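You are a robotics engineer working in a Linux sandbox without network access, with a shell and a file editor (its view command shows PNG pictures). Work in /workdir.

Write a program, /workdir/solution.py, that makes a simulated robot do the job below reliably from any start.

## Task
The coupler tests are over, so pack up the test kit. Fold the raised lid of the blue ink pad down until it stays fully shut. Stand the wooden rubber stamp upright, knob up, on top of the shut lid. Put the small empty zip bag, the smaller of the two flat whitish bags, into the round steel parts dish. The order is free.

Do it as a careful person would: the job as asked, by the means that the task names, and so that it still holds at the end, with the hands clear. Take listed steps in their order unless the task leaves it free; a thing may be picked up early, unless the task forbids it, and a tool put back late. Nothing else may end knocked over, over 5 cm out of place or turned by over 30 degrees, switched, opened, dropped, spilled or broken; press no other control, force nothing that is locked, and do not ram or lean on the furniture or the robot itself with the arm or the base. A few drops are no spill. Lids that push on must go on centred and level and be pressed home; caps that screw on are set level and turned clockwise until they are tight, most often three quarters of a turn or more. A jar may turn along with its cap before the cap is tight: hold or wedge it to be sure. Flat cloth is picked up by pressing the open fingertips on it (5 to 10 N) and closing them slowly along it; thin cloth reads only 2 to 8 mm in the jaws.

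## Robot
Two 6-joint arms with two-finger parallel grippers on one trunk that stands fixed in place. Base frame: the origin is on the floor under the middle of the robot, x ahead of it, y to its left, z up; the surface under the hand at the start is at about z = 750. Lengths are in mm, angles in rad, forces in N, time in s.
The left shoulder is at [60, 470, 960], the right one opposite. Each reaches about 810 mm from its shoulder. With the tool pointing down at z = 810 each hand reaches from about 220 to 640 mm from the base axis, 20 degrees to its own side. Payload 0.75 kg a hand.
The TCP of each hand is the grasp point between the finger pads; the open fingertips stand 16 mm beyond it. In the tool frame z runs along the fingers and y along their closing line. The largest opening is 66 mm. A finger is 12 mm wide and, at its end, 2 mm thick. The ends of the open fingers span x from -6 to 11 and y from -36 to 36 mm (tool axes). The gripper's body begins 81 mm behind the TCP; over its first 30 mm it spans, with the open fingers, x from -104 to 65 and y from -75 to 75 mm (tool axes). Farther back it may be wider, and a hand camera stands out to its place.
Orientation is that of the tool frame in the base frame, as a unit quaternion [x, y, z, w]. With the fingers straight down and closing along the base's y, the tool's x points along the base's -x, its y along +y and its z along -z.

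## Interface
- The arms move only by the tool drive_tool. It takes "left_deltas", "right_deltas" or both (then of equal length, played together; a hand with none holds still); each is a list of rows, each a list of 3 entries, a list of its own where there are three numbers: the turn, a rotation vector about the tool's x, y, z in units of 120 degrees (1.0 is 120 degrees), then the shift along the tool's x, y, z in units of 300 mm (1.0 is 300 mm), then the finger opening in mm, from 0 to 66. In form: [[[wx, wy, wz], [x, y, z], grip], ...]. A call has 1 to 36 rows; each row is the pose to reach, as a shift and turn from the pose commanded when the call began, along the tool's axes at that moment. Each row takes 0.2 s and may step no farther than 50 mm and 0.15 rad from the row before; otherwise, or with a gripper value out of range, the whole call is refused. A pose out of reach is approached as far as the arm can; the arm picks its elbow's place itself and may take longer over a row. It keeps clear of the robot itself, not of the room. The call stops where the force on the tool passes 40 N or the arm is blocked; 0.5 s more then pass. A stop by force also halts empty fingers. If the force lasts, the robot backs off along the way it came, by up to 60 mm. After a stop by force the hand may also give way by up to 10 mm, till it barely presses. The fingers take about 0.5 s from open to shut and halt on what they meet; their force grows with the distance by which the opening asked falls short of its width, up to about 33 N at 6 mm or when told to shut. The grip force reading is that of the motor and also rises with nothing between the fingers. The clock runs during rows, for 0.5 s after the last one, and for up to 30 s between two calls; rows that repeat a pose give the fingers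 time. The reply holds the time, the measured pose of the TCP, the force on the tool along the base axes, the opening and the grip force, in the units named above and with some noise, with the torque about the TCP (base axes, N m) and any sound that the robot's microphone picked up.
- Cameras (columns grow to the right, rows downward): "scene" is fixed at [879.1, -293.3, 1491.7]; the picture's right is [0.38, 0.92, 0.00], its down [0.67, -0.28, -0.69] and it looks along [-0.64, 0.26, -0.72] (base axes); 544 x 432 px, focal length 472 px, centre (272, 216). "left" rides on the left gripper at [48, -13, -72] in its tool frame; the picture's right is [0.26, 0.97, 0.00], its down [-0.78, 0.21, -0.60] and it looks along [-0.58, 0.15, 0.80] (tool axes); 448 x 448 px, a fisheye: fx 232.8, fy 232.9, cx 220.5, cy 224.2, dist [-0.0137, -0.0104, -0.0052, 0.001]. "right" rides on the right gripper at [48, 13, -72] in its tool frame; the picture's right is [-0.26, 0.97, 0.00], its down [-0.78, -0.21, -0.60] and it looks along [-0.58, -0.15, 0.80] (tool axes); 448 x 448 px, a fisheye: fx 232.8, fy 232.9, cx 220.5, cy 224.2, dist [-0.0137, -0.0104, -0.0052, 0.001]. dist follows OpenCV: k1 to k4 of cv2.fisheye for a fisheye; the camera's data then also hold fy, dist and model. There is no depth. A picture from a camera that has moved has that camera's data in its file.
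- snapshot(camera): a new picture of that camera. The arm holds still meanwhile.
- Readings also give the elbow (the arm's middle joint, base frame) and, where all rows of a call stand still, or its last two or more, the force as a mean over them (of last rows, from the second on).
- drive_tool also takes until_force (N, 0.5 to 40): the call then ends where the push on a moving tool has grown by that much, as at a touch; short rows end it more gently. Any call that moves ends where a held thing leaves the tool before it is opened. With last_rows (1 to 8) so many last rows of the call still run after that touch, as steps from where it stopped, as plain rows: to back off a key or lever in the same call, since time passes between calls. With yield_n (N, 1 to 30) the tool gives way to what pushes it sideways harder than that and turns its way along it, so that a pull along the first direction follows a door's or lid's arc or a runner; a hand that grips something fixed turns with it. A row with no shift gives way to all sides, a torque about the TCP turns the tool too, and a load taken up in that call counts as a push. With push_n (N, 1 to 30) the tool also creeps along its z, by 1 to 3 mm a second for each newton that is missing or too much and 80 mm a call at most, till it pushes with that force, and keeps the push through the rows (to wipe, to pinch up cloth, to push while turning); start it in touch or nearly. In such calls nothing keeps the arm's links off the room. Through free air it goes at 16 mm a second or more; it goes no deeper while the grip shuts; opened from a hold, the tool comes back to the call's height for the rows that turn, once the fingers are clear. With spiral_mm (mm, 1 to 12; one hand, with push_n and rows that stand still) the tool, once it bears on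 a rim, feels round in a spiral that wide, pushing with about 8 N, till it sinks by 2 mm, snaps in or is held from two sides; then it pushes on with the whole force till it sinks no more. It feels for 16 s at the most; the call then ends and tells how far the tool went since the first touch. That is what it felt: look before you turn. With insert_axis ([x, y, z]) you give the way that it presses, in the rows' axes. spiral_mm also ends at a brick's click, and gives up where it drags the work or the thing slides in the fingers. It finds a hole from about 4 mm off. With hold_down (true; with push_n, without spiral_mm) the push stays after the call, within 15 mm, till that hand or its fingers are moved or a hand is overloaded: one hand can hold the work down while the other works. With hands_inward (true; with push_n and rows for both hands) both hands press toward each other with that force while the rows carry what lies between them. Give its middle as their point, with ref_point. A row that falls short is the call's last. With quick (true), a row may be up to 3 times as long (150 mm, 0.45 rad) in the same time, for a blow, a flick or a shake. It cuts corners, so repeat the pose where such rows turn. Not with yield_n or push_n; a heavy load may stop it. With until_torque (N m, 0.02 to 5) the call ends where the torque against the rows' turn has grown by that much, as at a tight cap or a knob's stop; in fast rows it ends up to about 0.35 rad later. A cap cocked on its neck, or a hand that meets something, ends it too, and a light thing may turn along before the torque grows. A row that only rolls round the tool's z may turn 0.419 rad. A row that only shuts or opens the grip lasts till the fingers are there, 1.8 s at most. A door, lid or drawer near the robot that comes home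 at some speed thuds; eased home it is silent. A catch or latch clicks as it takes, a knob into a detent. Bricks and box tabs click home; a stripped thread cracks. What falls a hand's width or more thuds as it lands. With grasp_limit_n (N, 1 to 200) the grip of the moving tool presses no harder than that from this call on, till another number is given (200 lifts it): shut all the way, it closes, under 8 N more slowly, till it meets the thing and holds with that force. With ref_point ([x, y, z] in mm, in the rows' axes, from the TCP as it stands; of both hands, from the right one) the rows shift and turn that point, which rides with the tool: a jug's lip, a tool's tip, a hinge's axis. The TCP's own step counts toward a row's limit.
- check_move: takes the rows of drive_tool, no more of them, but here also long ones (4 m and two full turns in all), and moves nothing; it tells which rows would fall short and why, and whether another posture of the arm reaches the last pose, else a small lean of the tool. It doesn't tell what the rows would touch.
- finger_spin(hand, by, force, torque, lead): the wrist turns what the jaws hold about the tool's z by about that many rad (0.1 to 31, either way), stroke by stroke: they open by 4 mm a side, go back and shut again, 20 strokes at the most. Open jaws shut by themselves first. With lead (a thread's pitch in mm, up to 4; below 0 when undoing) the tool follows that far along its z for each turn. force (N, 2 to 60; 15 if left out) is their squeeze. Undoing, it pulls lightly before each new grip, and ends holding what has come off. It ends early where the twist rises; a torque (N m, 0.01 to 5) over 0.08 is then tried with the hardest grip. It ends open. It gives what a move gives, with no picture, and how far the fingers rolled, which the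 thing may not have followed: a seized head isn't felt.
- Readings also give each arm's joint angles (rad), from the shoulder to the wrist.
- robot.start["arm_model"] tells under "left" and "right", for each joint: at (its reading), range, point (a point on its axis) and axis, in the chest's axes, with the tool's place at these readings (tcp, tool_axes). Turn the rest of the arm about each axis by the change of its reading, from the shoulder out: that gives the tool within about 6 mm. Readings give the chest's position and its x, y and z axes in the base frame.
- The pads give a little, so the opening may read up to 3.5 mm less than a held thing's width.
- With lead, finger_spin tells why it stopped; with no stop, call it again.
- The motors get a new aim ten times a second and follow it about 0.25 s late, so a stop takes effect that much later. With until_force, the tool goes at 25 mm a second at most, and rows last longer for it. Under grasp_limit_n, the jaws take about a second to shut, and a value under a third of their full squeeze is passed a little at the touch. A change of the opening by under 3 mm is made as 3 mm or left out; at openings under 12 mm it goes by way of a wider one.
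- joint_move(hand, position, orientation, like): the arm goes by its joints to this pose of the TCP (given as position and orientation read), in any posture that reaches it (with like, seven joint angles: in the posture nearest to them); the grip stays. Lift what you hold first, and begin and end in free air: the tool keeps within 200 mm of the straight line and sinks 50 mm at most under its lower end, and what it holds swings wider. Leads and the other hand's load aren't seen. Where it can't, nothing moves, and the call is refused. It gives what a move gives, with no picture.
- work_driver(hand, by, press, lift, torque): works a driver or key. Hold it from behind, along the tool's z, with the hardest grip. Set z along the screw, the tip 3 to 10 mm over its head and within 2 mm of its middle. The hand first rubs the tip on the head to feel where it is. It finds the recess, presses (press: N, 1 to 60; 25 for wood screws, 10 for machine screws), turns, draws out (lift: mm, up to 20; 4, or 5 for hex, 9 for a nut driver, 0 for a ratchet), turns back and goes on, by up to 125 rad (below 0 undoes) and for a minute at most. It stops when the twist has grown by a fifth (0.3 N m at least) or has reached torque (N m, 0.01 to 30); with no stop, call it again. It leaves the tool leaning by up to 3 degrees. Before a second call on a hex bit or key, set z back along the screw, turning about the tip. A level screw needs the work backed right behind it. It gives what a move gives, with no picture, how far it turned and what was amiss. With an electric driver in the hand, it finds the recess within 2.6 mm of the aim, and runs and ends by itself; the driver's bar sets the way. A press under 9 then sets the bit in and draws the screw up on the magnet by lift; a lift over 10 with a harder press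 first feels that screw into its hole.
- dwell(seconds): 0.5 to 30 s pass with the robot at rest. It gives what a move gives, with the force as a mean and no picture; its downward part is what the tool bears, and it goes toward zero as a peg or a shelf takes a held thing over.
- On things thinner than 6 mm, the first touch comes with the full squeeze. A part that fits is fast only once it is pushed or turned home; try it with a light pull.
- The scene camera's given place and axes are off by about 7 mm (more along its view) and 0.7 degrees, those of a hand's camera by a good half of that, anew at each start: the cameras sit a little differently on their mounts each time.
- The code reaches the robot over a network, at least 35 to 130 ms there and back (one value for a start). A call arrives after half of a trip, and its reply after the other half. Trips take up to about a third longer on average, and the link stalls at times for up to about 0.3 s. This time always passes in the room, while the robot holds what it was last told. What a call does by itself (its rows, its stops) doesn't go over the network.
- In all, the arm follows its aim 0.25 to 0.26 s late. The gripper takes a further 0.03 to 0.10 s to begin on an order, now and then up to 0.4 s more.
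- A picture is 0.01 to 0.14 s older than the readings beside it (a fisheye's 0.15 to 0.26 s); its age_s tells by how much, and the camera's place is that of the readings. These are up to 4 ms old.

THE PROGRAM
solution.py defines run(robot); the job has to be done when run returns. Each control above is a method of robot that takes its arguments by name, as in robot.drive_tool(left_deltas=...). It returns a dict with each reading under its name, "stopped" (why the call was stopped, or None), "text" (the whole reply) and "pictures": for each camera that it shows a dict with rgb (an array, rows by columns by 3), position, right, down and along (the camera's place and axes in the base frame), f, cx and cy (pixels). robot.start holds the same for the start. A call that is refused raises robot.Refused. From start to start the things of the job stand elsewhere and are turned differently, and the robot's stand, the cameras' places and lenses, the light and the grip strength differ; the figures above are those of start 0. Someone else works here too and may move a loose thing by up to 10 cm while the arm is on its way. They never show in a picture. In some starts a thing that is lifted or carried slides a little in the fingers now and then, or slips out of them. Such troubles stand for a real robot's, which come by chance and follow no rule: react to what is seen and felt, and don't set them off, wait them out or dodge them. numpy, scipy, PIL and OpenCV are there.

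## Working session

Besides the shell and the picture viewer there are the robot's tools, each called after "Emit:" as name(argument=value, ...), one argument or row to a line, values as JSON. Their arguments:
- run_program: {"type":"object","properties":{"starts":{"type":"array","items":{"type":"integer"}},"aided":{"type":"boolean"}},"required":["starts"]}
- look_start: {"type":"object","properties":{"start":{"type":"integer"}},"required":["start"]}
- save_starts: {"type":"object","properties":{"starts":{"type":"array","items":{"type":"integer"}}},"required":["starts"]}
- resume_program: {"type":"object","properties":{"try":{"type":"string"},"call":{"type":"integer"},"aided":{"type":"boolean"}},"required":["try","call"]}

Start 0 reads:
time_s: 0.0
left_position: [349.2, 230.5, 1059.3]
left_orientation: [0.001, 1.0, 0.004, -0.004]
left_ft_force: [0.5, -0.6, 0.6]
left_moment: [0.02, 0.0, -0.02]
left_finger_gap: 66.1
left_gripper_force: 0.1
left_joint angles: [0.691, 0.061, 0.0, 1.499, 0.0, 1.593, 0.689]
left_elbow: [120.0, 420.1, 1256.1]
right_position: [283.1, -60.9, 1052.4]
right_orientation: [-0.001, 1.0, -0.005, -0.003]
right_ft_force: [-0.3, -0.1, -0.3]
right_moment: [-0.04, 0.01, -0.01]
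right_finger_gap: 66.1
right_gripper_force: 0.0
right_joint angles: [1.072, 0.398, 0.0, 1.045, 0.0, 1.712, 1.07]
right_elbow: [141.9, -320.0, 1214.0]
chest position: [-0.0, 0.0, 960.0]
chest axes: [[1.0, -0.0002, 0.0], [0.0002, 1.0, 0.0], [0.0, 0.0, 1.0]]
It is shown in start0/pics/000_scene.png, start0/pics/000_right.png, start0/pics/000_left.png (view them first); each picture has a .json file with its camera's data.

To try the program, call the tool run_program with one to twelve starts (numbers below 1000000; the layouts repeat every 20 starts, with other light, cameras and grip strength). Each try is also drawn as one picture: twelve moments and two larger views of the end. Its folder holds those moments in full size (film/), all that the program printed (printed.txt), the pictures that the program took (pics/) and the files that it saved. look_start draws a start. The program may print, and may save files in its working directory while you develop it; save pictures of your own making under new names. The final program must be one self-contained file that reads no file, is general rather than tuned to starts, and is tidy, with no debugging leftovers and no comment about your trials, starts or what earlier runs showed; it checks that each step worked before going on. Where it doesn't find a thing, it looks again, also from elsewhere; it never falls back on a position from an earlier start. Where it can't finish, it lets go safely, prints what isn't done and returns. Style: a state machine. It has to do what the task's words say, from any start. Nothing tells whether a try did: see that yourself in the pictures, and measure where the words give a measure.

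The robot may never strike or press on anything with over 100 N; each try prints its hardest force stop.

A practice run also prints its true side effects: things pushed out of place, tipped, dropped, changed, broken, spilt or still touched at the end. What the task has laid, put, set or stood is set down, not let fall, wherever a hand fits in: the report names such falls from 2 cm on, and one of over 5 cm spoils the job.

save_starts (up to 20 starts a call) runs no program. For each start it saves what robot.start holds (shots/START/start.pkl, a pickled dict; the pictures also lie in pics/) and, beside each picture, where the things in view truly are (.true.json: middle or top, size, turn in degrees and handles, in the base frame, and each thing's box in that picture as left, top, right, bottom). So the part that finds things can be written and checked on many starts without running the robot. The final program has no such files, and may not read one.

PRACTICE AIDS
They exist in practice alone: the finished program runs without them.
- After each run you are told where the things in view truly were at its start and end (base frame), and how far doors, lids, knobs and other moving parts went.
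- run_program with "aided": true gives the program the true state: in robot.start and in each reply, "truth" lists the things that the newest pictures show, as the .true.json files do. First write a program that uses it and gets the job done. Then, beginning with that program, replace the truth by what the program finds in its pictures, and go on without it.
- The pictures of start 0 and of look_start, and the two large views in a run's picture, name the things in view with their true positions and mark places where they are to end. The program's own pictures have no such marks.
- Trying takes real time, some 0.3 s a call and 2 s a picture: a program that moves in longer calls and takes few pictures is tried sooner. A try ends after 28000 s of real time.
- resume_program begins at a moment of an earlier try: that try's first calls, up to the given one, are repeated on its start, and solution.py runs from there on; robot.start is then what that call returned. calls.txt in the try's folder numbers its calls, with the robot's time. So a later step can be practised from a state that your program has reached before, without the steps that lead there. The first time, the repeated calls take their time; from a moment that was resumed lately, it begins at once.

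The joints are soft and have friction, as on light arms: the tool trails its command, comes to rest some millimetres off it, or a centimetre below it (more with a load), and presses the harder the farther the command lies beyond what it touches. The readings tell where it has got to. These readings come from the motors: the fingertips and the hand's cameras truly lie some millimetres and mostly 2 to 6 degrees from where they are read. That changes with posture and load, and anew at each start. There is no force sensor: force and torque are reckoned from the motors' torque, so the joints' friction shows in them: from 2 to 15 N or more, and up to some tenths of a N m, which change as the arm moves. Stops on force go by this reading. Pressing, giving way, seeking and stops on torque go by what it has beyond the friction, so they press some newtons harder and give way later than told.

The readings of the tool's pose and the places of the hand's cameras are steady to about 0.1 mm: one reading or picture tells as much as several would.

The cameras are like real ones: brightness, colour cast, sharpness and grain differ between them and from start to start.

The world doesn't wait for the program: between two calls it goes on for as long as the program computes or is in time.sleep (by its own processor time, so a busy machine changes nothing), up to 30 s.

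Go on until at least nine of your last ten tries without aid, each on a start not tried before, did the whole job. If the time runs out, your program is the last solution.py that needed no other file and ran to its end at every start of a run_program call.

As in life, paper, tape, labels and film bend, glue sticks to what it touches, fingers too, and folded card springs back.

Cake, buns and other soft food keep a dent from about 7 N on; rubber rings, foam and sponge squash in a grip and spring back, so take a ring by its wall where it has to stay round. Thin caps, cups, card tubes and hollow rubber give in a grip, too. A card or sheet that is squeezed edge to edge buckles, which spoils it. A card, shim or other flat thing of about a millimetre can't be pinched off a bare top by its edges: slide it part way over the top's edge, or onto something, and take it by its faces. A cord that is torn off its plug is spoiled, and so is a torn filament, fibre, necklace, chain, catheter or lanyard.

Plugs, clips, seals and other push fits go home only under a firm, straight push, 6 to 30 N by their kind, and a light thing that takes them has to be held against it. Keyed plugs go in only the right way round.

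```bash
cd /workdir; ls -laR . | head -50; cat start0/pics/*.json; nproc; free -g; python3 -c "import numpy, scipy, cv2, PIL; print(numpy.__version__, scipy.__version__, cv2.__version__, PIL.__version__)"; python3 --version; pip list 2>/dev/null
```

```text
.:
total 16
drwxr-xr-x  4 agent agent 4096 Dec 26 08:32 .
drwxr-xr-x 22 root  root  4096 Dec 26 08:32 ..
drwxr-xr-x  2 agent agent 4096 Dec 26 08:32 pics
drwxr-xr-x  3 agent agent 4096 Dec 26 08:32 start0

./pics:
total 8
drwxr-xr-x 2 agent agent 4096 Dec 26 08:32 .
drwxr-xr-x 4 agent agent 4096 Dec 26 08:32 ..

./start0:
total 12
drwxr-xr-x 3 agent agent 4096 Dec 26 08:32 .
drwxr-xr-x 4 agent agent 4096 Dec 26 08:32 ..
drwxr-xr-x 2 agent agent 4096 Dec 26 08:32 pics

./start0/pics:
total 1032
drwxr-xr-x 2 agent agent   4096 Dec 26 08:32 .
drwxr-xr-x 3 agent agent   4096 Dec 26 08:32 ..
-rw-r--r-- 1 agent agent    270 Jan  1  1970 000_left.json
-rw-r--r-- 1 agent agent 336078 Jan  1  1970 000_left.png
-rw-r--r-- 1 agent agent    274 Jan  1  1970 000_right.json
-rw-r--r-- 1 agent agent 288707 Jan  1  1970 000_right.png
-rw-r--r-- 1 agent agent    194 Jan  1  1970 000_scene.json
-rw-r--r-- 1 agent agent 401840 Jan  1  1970 000_scene.png
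{"position": [301.9, 218.0, 1131.9], "right": [-0.2551, 0.9669, 0.0098], "down": [0.781, 0.2001, 0.5915], "along": [0.57, 0.1586, -0.8063], "f": 232.8, "cx": 220.5, "cy": 224.2, "fy": 232.9, "dist": [-0.0137, -0.0104, -0.0052, 0.001], "model": "fisheye", "age_s": 0.185}{"position": [235.0, -46.9, 1124.6], "right": [0.2539, 0.9672, -0.0114], "down": [0.7793, -0.1975, 0.5947], "along": [0.573, -0.1599, -0.8039], "f": 232.8, "cx": 220.5, "cy": 224.2, "fy": 232.9, "dist": [-0.0137, -0.0104, -0.0052, 0.001], "model": "fisheye", "age_s": 0.166}{"position": [879.1, -293.3, 1491.7], "right": [0.3829, 0.9238, 0.0], "down": [0.6678, -0.2768, -0.691], "along": [-0.6383, 0.2646, -0.7228], "f": 472.4, "cx": 272.0, "cy": 216.0, "age_s": 0.09}2
               total        used        free      shared  buff/cache   available
Mem:               3           0           3           0           0           3
Swap:              0           0           0
2.3.5 1.16.1 4.12.0 12.3.0
Python 3.13.15
```

View /workdir/start0/pics/000_scene.png

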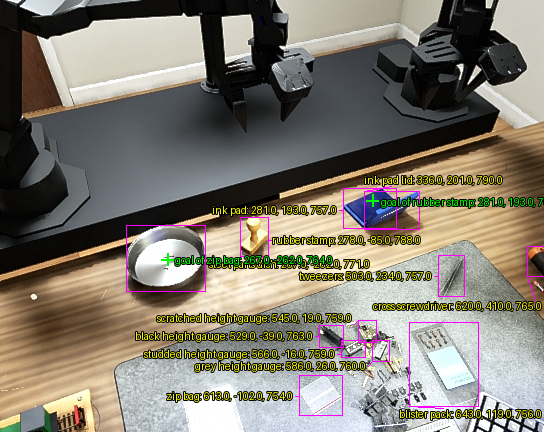

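View /workdir/start0/pics/000_right.png

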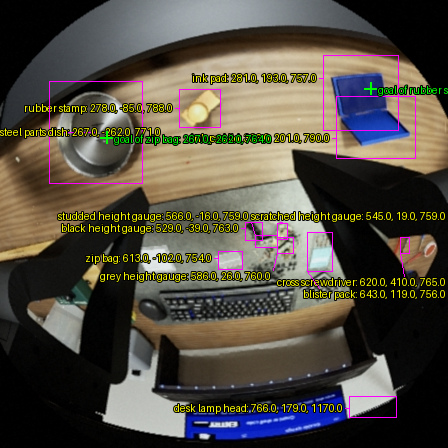

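View /workdir/start0/pics/000_left.png

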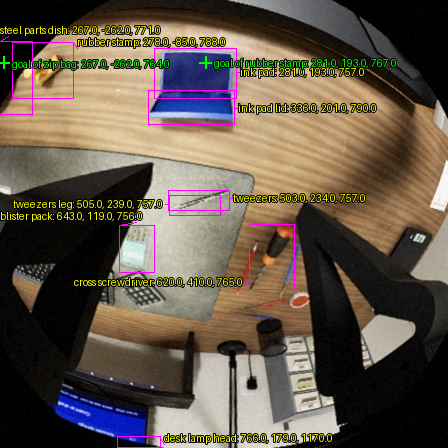

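Emit:
save_starts(
  starts=[0,1,2,3,4,5,6,7,8,9,10,11,12,13,14,15,16,17,18,19],
)

```text
shots/0: start.pkl, pics/000_scene.true.json, pics/000_right.true.json, pics/000_left.true.json
shots/1: start.pkl, pics/000_scene.true.json, pics/000_right.true.json, pics/000_left.true.json
shots/2: start.pkl, pics/000_scene.true.json, pics/000_right.true.json, pics/000_left.true.json
shots/3: start.pkl, pics/000_scene.true.json, pics/000_right.true.json, pics/000_left.true.json
shots/4: start.pkl, pics/000_scene.true.json, pics/000_right.true.json, pics/000_left.true.json
shots/5: start.pkl, pics/000_scene.true.json, pics/000_right.true.json, pics/000_left.true.json
shots/6: start.pkl, pics/000_scene.true.json, pics/000_right.true.json, pics/000_left.true.json
shots/7: start.pkl, pics/000_scene.true.json, pics/000_right.true.json, pics/000_left.true.json
shots/8: start.pkl, pics/000_scene.true.json, pics/000_right.true.json, pics/000_left.true.json
shots/9: start.pkl, pics/000_scene.true.json, pics/000_right.true.json, pics/000_left.true.json
shots/10: start.pkl, pics/000_scene.true.json, pics/000_right.true.json, pics/000_left.true.json
shots/11: start.pkl, pics/000_scene.true.json, pics/000_right.true.json, pics/000_left.true.json
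shots/12: start.pkl, pics/000_scene.true.json, pics/000_right.true.json, pics/000_left.true.json
shots/13: start.pkl, pics/000_scene.true.json, pics/000_right.true.json, pics/000_left.true.json
shots/14: start.pkl, pics/000_scene.true.json, pics/000_right.true.json, pics/000_left.true.json
shots/15: start.pkl, pics/000_scene.true.json, pics/000_right.true.json, pics/000_left.true.json
shots/16: start.pkl, pics/000_scene.true.json, pics/000_right.true.json, pics/000_left.true.json
shots/17: start.pkl, pics/000_scene.true.json, pics/000_right.true.json, pics/000_left.true.json
shots/18: start.pkl, pics/000_scene.true.json, pics/000_right.true.json, pics/000_left.true.json
shots/19: start.pkl, pics/000_scene.true.json, pics/000_right.true.json, pics/000_left.true.json
```

```bash
cd /workdir; ls -R shots/0; for c in scene left right; do echo $c; cat shots/0/pics/000_$c.true.json; echo; done; python3 -c "
import pickle
d=pickle.load(open('shots/0/start.pkl','rb'))
for k,v in d.items():
    if k=='pictures':
        for c,p in v.items():
            print(c,{kk:(vv.shape if kk=='rgb' else vv) for kk,vv in p.items()})
    else: print(k,repr(v))
"
```

```text
shots/0:
pics
start.pkl

shots/0/pics:
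000_left.json
000_left.png
000_left.true.json
000_right.json
000_right.png
000_right.true.json
000_scene.json
000_scene.png
000_scene.true.json
scene
{"time_s": 0.0, "things": [{"name": "ink pad lid", "centre": [336.0, 201.0, 790.0], "handles": [[345.0, 202.0, 823.0]], "moves": "turns", "axis": [-0.14, 0.99, 0.0], "pivot": [317.0, 198.0, 759.0], "now": 110.5, "shut_open": [0.0, 178.0], "box": [364, 191, 419, 229]}, {"name": "rubber stamp", "centre": [278.0, -85.0, 788.0], "size": [60.0, 28.0, 76.0], "yaw": -59.0, "tilt": 0, "foot_top_z": [750.0, 826.0], "box": [240, 217, 268, 256]}, {"name": "ink pad", "centre": [281.0, 193.0, 757.0], "size": [110.0, 70.0, 14.0], "yaw": -82.0, "tilt": 0, "foot_top_z": [750.0, 764.0], "box": [343, 188, 396, 228]}, {"name": "zip bag", "centre": [613.0, -102.0, 754.0], "corners": [[639.0, -124.0, 754.0], [632.0, -73.0, 753.0], [586.0, -79.0, 753.0], [594.0, -131.0, 754.0]], "top_z": 754.0, "own_corners": [[586.0, -79.0, 753.0], [594.0, -131.0, 754.0], [639.0, -124.0, 754.0], [632.0, -73.0, 753.0]], "lies_open": 1.0, "box": [299, 375, 342, 415]}, {"name": "dish", "top": [267.0, -262.0, 764.0], "size": [94.0, 94.0], "yaw": -137.0}, {"name": "tweezers", "centre": [503.0, 234.0, 757.0], "size": [120.0, 6.0, 9.0], "yaw": -58.0, "tilt": 0, "foot_top_z": [753.0, 762.0], "box": [438, 255, 464, 296]}, {"name": "tweezers leg", "centre": [505.0, 239.0, 757.0], "moves": "turns", "axis": [0.0, 0.0, -1.0], "pivot": [481.0, 274.0, 757.0], "now": -0.0, "shut_open": [0.0, 5.0]}, {"name": "steel parts dish", "centre": [267.0, -262.0, 771.0], "size": [150.0, 146.0, 42.0], "yaw": -137.0, "tilt": 0, "foot_top_z": [750.0, 792.0], "box": [126, 225, 205, 291]}, {"name": "black height gauge", "centre": [529.0, -39.0, 763.0], "size": [44.0, 20.0, 20.0], "yaw": -154.0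, "tilt": 0, "foot_top_z": [753.0, 773.0], "box": [319, 325, 343, 347]}, {"name": "scratched height gauge", "centre": [545.0, 19.0, 759.0], "size": [37.0, 22.0, 13.0], "yaw": 180.0, "tilt": 0, "foot_top_z": [753.0, 766.0], "box": [358, 320, 376, 342]}, {"name": "studded height gauge", "centre": [566.0, -16.0, 759.0], "size": [48.0, 16.0, 12.0], "yaw": -82.0, "tilt": 0, "foot_top_z": [753.0, 765.0], "box": [341, 340, 365, 357]}, {"name": "cross screwdriver", "centre": [620.0, 410.0, 765.0], "size": [204.0, 34.0, 31.0], "yaw": -4.0, "tilt": 0, "foot_top_z": [750.0, 781.0], "handles": [[564.0, 414.0, 765.0]], "box": [527, 246, 544, 276]}, {"name": "grey height gauge", "centre": [586.0, 26.0, 760.0], "size": [38.0, 21.0, 13.0], "yaw": -53.0, "tilt": 6, "foot_top_z": [753.0, 768.0], "box": [372, 340, 389, 361]}, {"name": "desk lamp head", "centre": [766.0, 179.0, 1170.0], "handles": [[878.0, 284.0, 1229.0]], "moves": "turns", "axis": [-0.69, 0.73, 0.0], "pivot": [1000.0, 400.0, 1270.0], "now": -0.0, "shut_open": [-25.0, 50.0]}, {"name": "blister pack", "centre": [643.0, 119.0, 756.0], "size": [66.0, 138.0, 5.0], "yaw": -96.0, "tilt": 0, "foot_top_z": [753.0, 758.0], "box": [409, 322, 478, 406]}]}
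left
{"time_s": 0.0, "things": [{"name": "ink pad lid", "centre": [336.0, 201.0, 790.0], "handles": [[345.0, 202.0, 823.0]], "moves": "turns", "axis": [-0.14, 0.99, 0.0], "pivot": [317.0, 198.0, 759.0], "now": 110.5, "shut_open": [0.0, 178.0], "box": [148, 90, 234, 124]}, {"name": "rubber stamp", "centre": [278.0, -85.0, 788.0], "size": [60.0, 28.0, 76.0], "yaw": -59.0, "tilt": 0, "foot_top_z": [750.0, 826.0], "box": [12, 42, 73, 98]}, {"name": "ink pad", "centre": [281.0, 193.0, 757.0], "size": [110.0, 70.0, 14.0], "yaw": -82.0, "tilt": 0, "foot_top_z": [750.0, 764.0], "box": [154, 48, 236, 98]}, {"name": "zip bag", "centre": [613.0, -102.0, 754.0], "corners": [[639.0, -124.0, 754.0], [632.0, -73.0, 753.0], [586.0, -79.0, 753.0], [594.0, -131.0, 754.0]], "top_z": 754.0, "own_corners": [[586.0, -79.0, 753.0], [594.0, -131.0, 754.0], [639.0, -124.0, 754.0], [632.0, -73.0, 753.0]], "lies_open": 1.0}, {"name": "dish", "top": [267.0, -262.0, 764.0], "size": [94.0, 94.0], "yaw": -137.0}, {"name": "tweezers", "centre": [503.0, 234.0, 757.0], "size": [120.0, 6.0, 9.0], "yaw": -58.0, "tilt": 0, "foot_top_z": [753.0, 762.0], "box": [168, 190, 229, 210]}, {"name": "tweezers leg", "centre": [505.0, 239.0, 757.0], "moves": "turns", "axis": [0.0, 0.0, -1.0], "pivot": [481.0, 274.0, 757.0], "now": -0.0, "shut_open": [0.0, 5.0], "box": [169, 195, 220, 215]}, {"name": "steel parts dish", "centre": [267.0, -262.0, 771.0], "size": [150.0, 146.0, 42.0], "yaw": -137.0, "tilt": 0, "foot_top_z": [750.0, 792.0], "box": [-15, 41, 32, 114]}, {"name": "black height gauge", "centre": [529.0, -39.0, 763.0], "size": [44.0, 20.0, 20.0], "yaw": -154.0, "tilt": 0, "foot_top_z": [753.0, 773.0]}, {"name": "scratched height gauge", "centre": [545.0, 19.0, 759.0], "size": [37.0, 22.0, 13.0], "yaw": 180.0,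 "tilt": 0, "foot_top_z": [753.0, 766.0]}, {"name": "studded height gauge", "centre": [566.0, -16.0, 759.0], "size": [48.0, 16.0, 12.0], "yaw": -82.0, "tilt": 0, "foot_top_z": [753.0, 765.0]}, {"name": "cross screwdriver", "centre": [620.0, 410.0, 765.0], "size": [204.0, 34.0, 31.0], "yaw": -4.0, "tilt": 0, "foot_top_z": [750.0, 781.0], "handles": [[564.0, 414.0, 765.0]], "box": [249, 224, 294, 289]}, {"name": "grey height gauge", "centre": [586.0, 26.0, 760.0], "size": [38.0, 21.0, 13.0], "yaw": -53.0, "tilt": 6, "foot_top_z": [753.0, 768.0]}, {"name": "desk lamp head", "centre": [766.0, 179.0, 1170.0], "handles": [[878.0, 284.0, 1229.0]], "moves": "turns", "axis": [-0.69, 0.73, 0.0], "pivot": [1000.0, 400.0, 1270.0], "now": -0.0, "shut_open": [-25.0, 50.0], "box": [117, 436, 160, 447]}, {"name": "blister pack", "centre": [643.0, 119.0, 756.0], "size": [66.0, 138.0, 5.0], "yaw": -96.0, "tilt": 0, "foot_top_z": [753.0, 758.0], "box": [119, 225, 154, 272]}]}
right
{"time_s": 0.0, "things": [{"name": "ink pad lid", "centre": [336.0, 201.0, 790.0], "handles": [[345.0, 202.0, 823.0]], "moves": "turns", "axis": [-0.14, 0.99, 0.0], "pivot": [317.0, 198.0, 759.0], "now": 110.5, "shut_open": [0.0, 178.0], "box": [336, 96, 415, 158]}, {"name": "rubber stamp", "centre": [278.0, -85.0, 788.0], "size": [60.0, 28.0, 76.0], "yaw": -59.0, "tilt": 0, "foot_top_z": [750.0, 826.0], "box": [179, 89, 220, 127]}, {"name": "ink pad", "centre": [281.0, 193.0, 757.0], "size": [110.0, 70.0, 14.0], "yaw": -82.0, "tilt": 0, "foot_top_z": [750.0, 764.0], "box": [323, 55, 398, 130]}, {"name": "zip bag", "centre": [613.0, -102.0, 754.0], "corners": [[639.0, -124.0, 754.0], [632.0, -73.0, 753.0], [586.0, -79.0, 753.0], [594.0, -131.0, 754.0]], "top_z": 754.0, "own_corners": [[586.0, -79.0, 753.0], [594.0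, -131.0, 754.0], [639.0, -124.0, 754.0], [632.0, -73.0, 753.0]], "lies_open": 1.0, "box": [218, 251, 242, 269]}, {"name": "dish", "top": [267.0, -262.0, 764.0], "size": [94.0, 94.0], "yaw": -137.0}, {"name": "tweezers", "centre": [503.0, 234.0, 757.0], "size": [120.0, 6.0, 9.0], "yaw": -58.0, "tilt": 0, "foot_top_z": [753.0, 762.0]}, {"name": "tweezers leg", "centre": [505.0, 239.0, 757.0], "moves": "turns", "axis": [0.0, 0.0, -1.0], "pivot": [481.0, 274.0, 757.0], "now": -0.0, "shut_open": [0.0, 5.0]}, {"name": "steel parts dish", "centre": [267.0, -262.0, 771.0], "size": [150.0, 146.0, 42.0], "yaw": -137.0, "tilt": 0, "foot_top_z": [750.0, 792.0], "box": [49, 81, 142, 183]}, {"name": "black height gauge", "centre": [529.0, -39.0, 763.0], "size": [44.0, 20.0, 20.0], "yaw": -154.0, "tilt": 0, "foot_top_z": [753.0, 773.0], "box": [245, 222, 262, 240]}, {"name": "scratched height gauge", "centre": [545.0, 19.0, 759.0], "size": [37.0, 22.0, 13.0], "yaw": 180.0, "tilt": 0, "foot_top_z": [753.0, 766.0], "box": [277, 223, 287, 239]}, {"name": "studded height gauge", "centre": [566.0, -16.0, 759.0], "size": [48.0, 16.0, 12.0], "yaw": -82.0, "tilt": 0, "foot_top_z": [753.0, 765.0], "box": [255, 235, 277, 247]}, {"name": "cross screwdriver", "centre": [620.0, 410.0, 765.0], "size": [204.0, 34.0, 31.0], "yaw": -4.0, "tilt": 0, "foot_top_z": [750.0, 781.0], "handles": [[564.0, 414.0, 765.0]], "box": [400, 237, 409, 253]}, {"name": "grey height gauge", "centre": [586.0, 26.0, 760.0], "size": [38.0, 21.0, 13.0], "yaw": -53.0, "tilt": 6, "foot_top_z": [753.0, 768.0], "box": [277, 237, 293, 253]}, {"name": "desk lamp head", "centre": [766.0, 179.0, 1170.0], "handles": [[878.0, 284.0, 1229.0]], "moves": "turns", "axis": [-0.69, 0.73, 0.0], "pivot": [1000.0, 400.0, 1270.0], "now": -0.0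, "shut_open": [-25.0, 50.0], "box": [349, 396, 396, 417]}, {"name": "blister pack", "centre": [643.0, 119.0, 756.0], "size": [66.0, 138.0, 5.0], "yaw": -96.0, "tilt": 0, "foot_top_z": [753.0, 758.0], "box": [307, 232, 332, 271]}]}
stopped None
text 'time_s: 0.0\nleft_position: [349.2, 230.5, 1059.3]\nleft_orientation: [0.001, 1.0, 0.004, -0.004]\nleft_ft_force: [0.5, -0.6, 0.6]\nleft_moment: [0.02, 0.0, -0.02]\nleft_finger_gap: 66.1\nleft_gripper_force: 0.1\nleft_joint angles: [0.691, 0.061, 0.0, 1.499, 0.0, 1.593, 0.689]\nleft_elbow: [120.0, 420.1, 1256.1]\nright_position: [283.1, -60.9, 1052.4]\nright_orientation: [-0.001, 1.0, -0.005, -0.003]\nright_ft_force: [-0.3, -0.1, -0.3]\nright_moment: [-0.04, 0.01, -0.01]\nright_finger_gap: 66.1\nright_gripper_force: 0.0\nright_joint angles: [1.072, 0.398, 0.0, 1.045, 0.0, 1.712, 1.07]\nright_elbow: [141.9, -320.0, 1214.0]\nchest position: [-0.0, 0.0, 960.0]\nchest axes: [[1.0, -0.0002, 0.0], [0.0002, 1.0, 0.0], [0.0, 0.0, 1.0]]'
time_s 0.0
left_position [349.2, 230.5, 1059.3]
left_orientation [0.001, 1.0, 0.004, -0.004]
left_ft_force [0.5, -0.6, 0.6]
left_moment [0.02, 0.0, -0.02]
left_finger_gap 66.1
left_gripper_force 0.1
left_joint angles [0.691, 0.061, 0.0, 1.499, 0.0, 1.593, 0.689]
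left_elbow [120.0, 420.1, 1256.1]
right_position [283.1, -60.9, 1052.4]
right_orientation [-0.001, 1.0, -0.005, -0.003]
right_ft_force [-0.3, -0.1, -0.3]
right_moment [-0.04, 0.01, -0.01]
right_finger_gap 66.1
right_gripper_force 0.0
right_joint angles [1.072, 0.398, 0.0, 1.045, 0.0, 1.712, 1.07]
right_elbow [141.9, -320.0, 1214.0]
chest position [-0.0, 0.0, 960.0]
chest axes [[1.0, -0.0002, 0.0], [0.0002, 1.0, 0.0], [0.0, 0.0, 1.0]]
scene {'position': array([ 879.1, -293.3, 1491.7]), 'right': array([0.3829, 0.9238, 0.    ]), 'down': array([ 0.6678, -0.2768, -0.691 ]), 'along': array([-0.6383,  0.2646, -0.7228]), 'f': 472.4, 'cx': 272.0, 'cy': 216.0, 'age_s': 0.09, 'rgb': (432, 544, 3)}
right {'position': array([ 235. ,  -46.9, 1124.6]), 'right': array([ 0.2539,  0.9672, -0.0114]), 'down': array([ 0.7793, -0.1975,  0.5947]), 'along': array([ 0.573 , -0.1599, -0.8039]), 'f': 232.8, 'cx': 220.5, 'cy': 224.2, 'fy': 232.9, 'dist': array([-0.0137, -0.0104, -0.0052,  0.001 ]), 'model': 'fisheye', 'age_s': 0.166, 'rgb': (448, 448, 3)}
left {'position': array([ 301.9,  218. , 1131.9]), 'right': array([-0.2551,  0.9669,  0.0098]), 'down': array([0.781 , 0.2001, 0.5915]), 'along': array([ 0.57  ,  0.1586, -0.8063]), 'f': 232.8, 'cx': 220.5, 'cy': 224.2, 'fy': 232.9, 'dist': array([-0.0137, -0.0104, -0.0052,  0.001 ]), 'model': 'fisheye', 'age_s': 0.185, 'rgb': (448, 448, 3)}
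arm_model {'left': {'at': [0.69167, 0.06074, 0.0, 1.49924, 0.00035, 1.59314, 0.68923], 'range': [[-3.05433, 3.05433], [-1.81514, 1.22173], [0.0, 0.0], [0.03491, 3.10669], [-3.05433, 3.05433], [-1.8326, 2.19911], [-3.05433, 3.05433]], 'point': [[60.0, 470.0, -48.0], [60.0, 470.0, 0.0], [60.0, 470.0, 0.0], [119.8, 420.5, 295.8], [273.8, 292.9, 298.0], [350.9, 229.1, 299.1], [349.9, 229.9, 194.3]], 'axis': [[0.0, 0.0, -1.0], [0.6378, 0.7702, 0.0], [0.0, 0.0, 0.0], [0.6378, 0.7702, 0.0], [-0.7702, 0.6377, -0.0108], [0.6378, 0.7702, -0.0004], [0.0091, -0.007, 0.9999]], 'slides': [False, False, False, False, False, False, False], 'tcp': [349.1, 230.5, 99.3], 'tool_axes': [[-1.0, 0.0015, 0.0084], [0.0016, 1.0, 0.007], [-0.0083, 0.007, -0.9999]]}, 'right': {'at': [1.07198, 0.39759, 0.0, 1.04475, -0.00052, 1.71182, 1.06971], 'range': [[-3.05433, 3.05433], [-1.81514, 1.22173], [0.0, 0.0], [0.03491, 3.10669], [-3.05433, 3.05433], [-1.8326, 2.19911], [-3.05433, 3.05433]], 'point': [[60.0, -470.0, -48.1], [60.0, -470.0, 0.0], [60.0, -470.0, 0.0], [141.8, -319.8, 253.6], [236.7, -145.6, 279.2], [284.2, -58.5, 292.0], [283.6, -59.7, 187.3]], 'axis': [[0.0, 0.0, 1.0], [-0.8781, 0.4784, 0.0], [0.0, 0.0, 0.0], [-0.8781, 0.4784, 0.0], [0.4744, 0.8709, 0.1283], [-0.8781, 0.4784, -0.0004], [-0.0056, -0.0111, -0.9999]], 'slides': [False, False, False, False, False, False, False], 'tcp': [283.1, -60.7, 92.3], 'tool_axes': [[-1.0, -0.0013, 0.0048], [-0.0014, 0.9999, -0.0111], [-0.0048, -0.0111, -0.9999]]}}
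```

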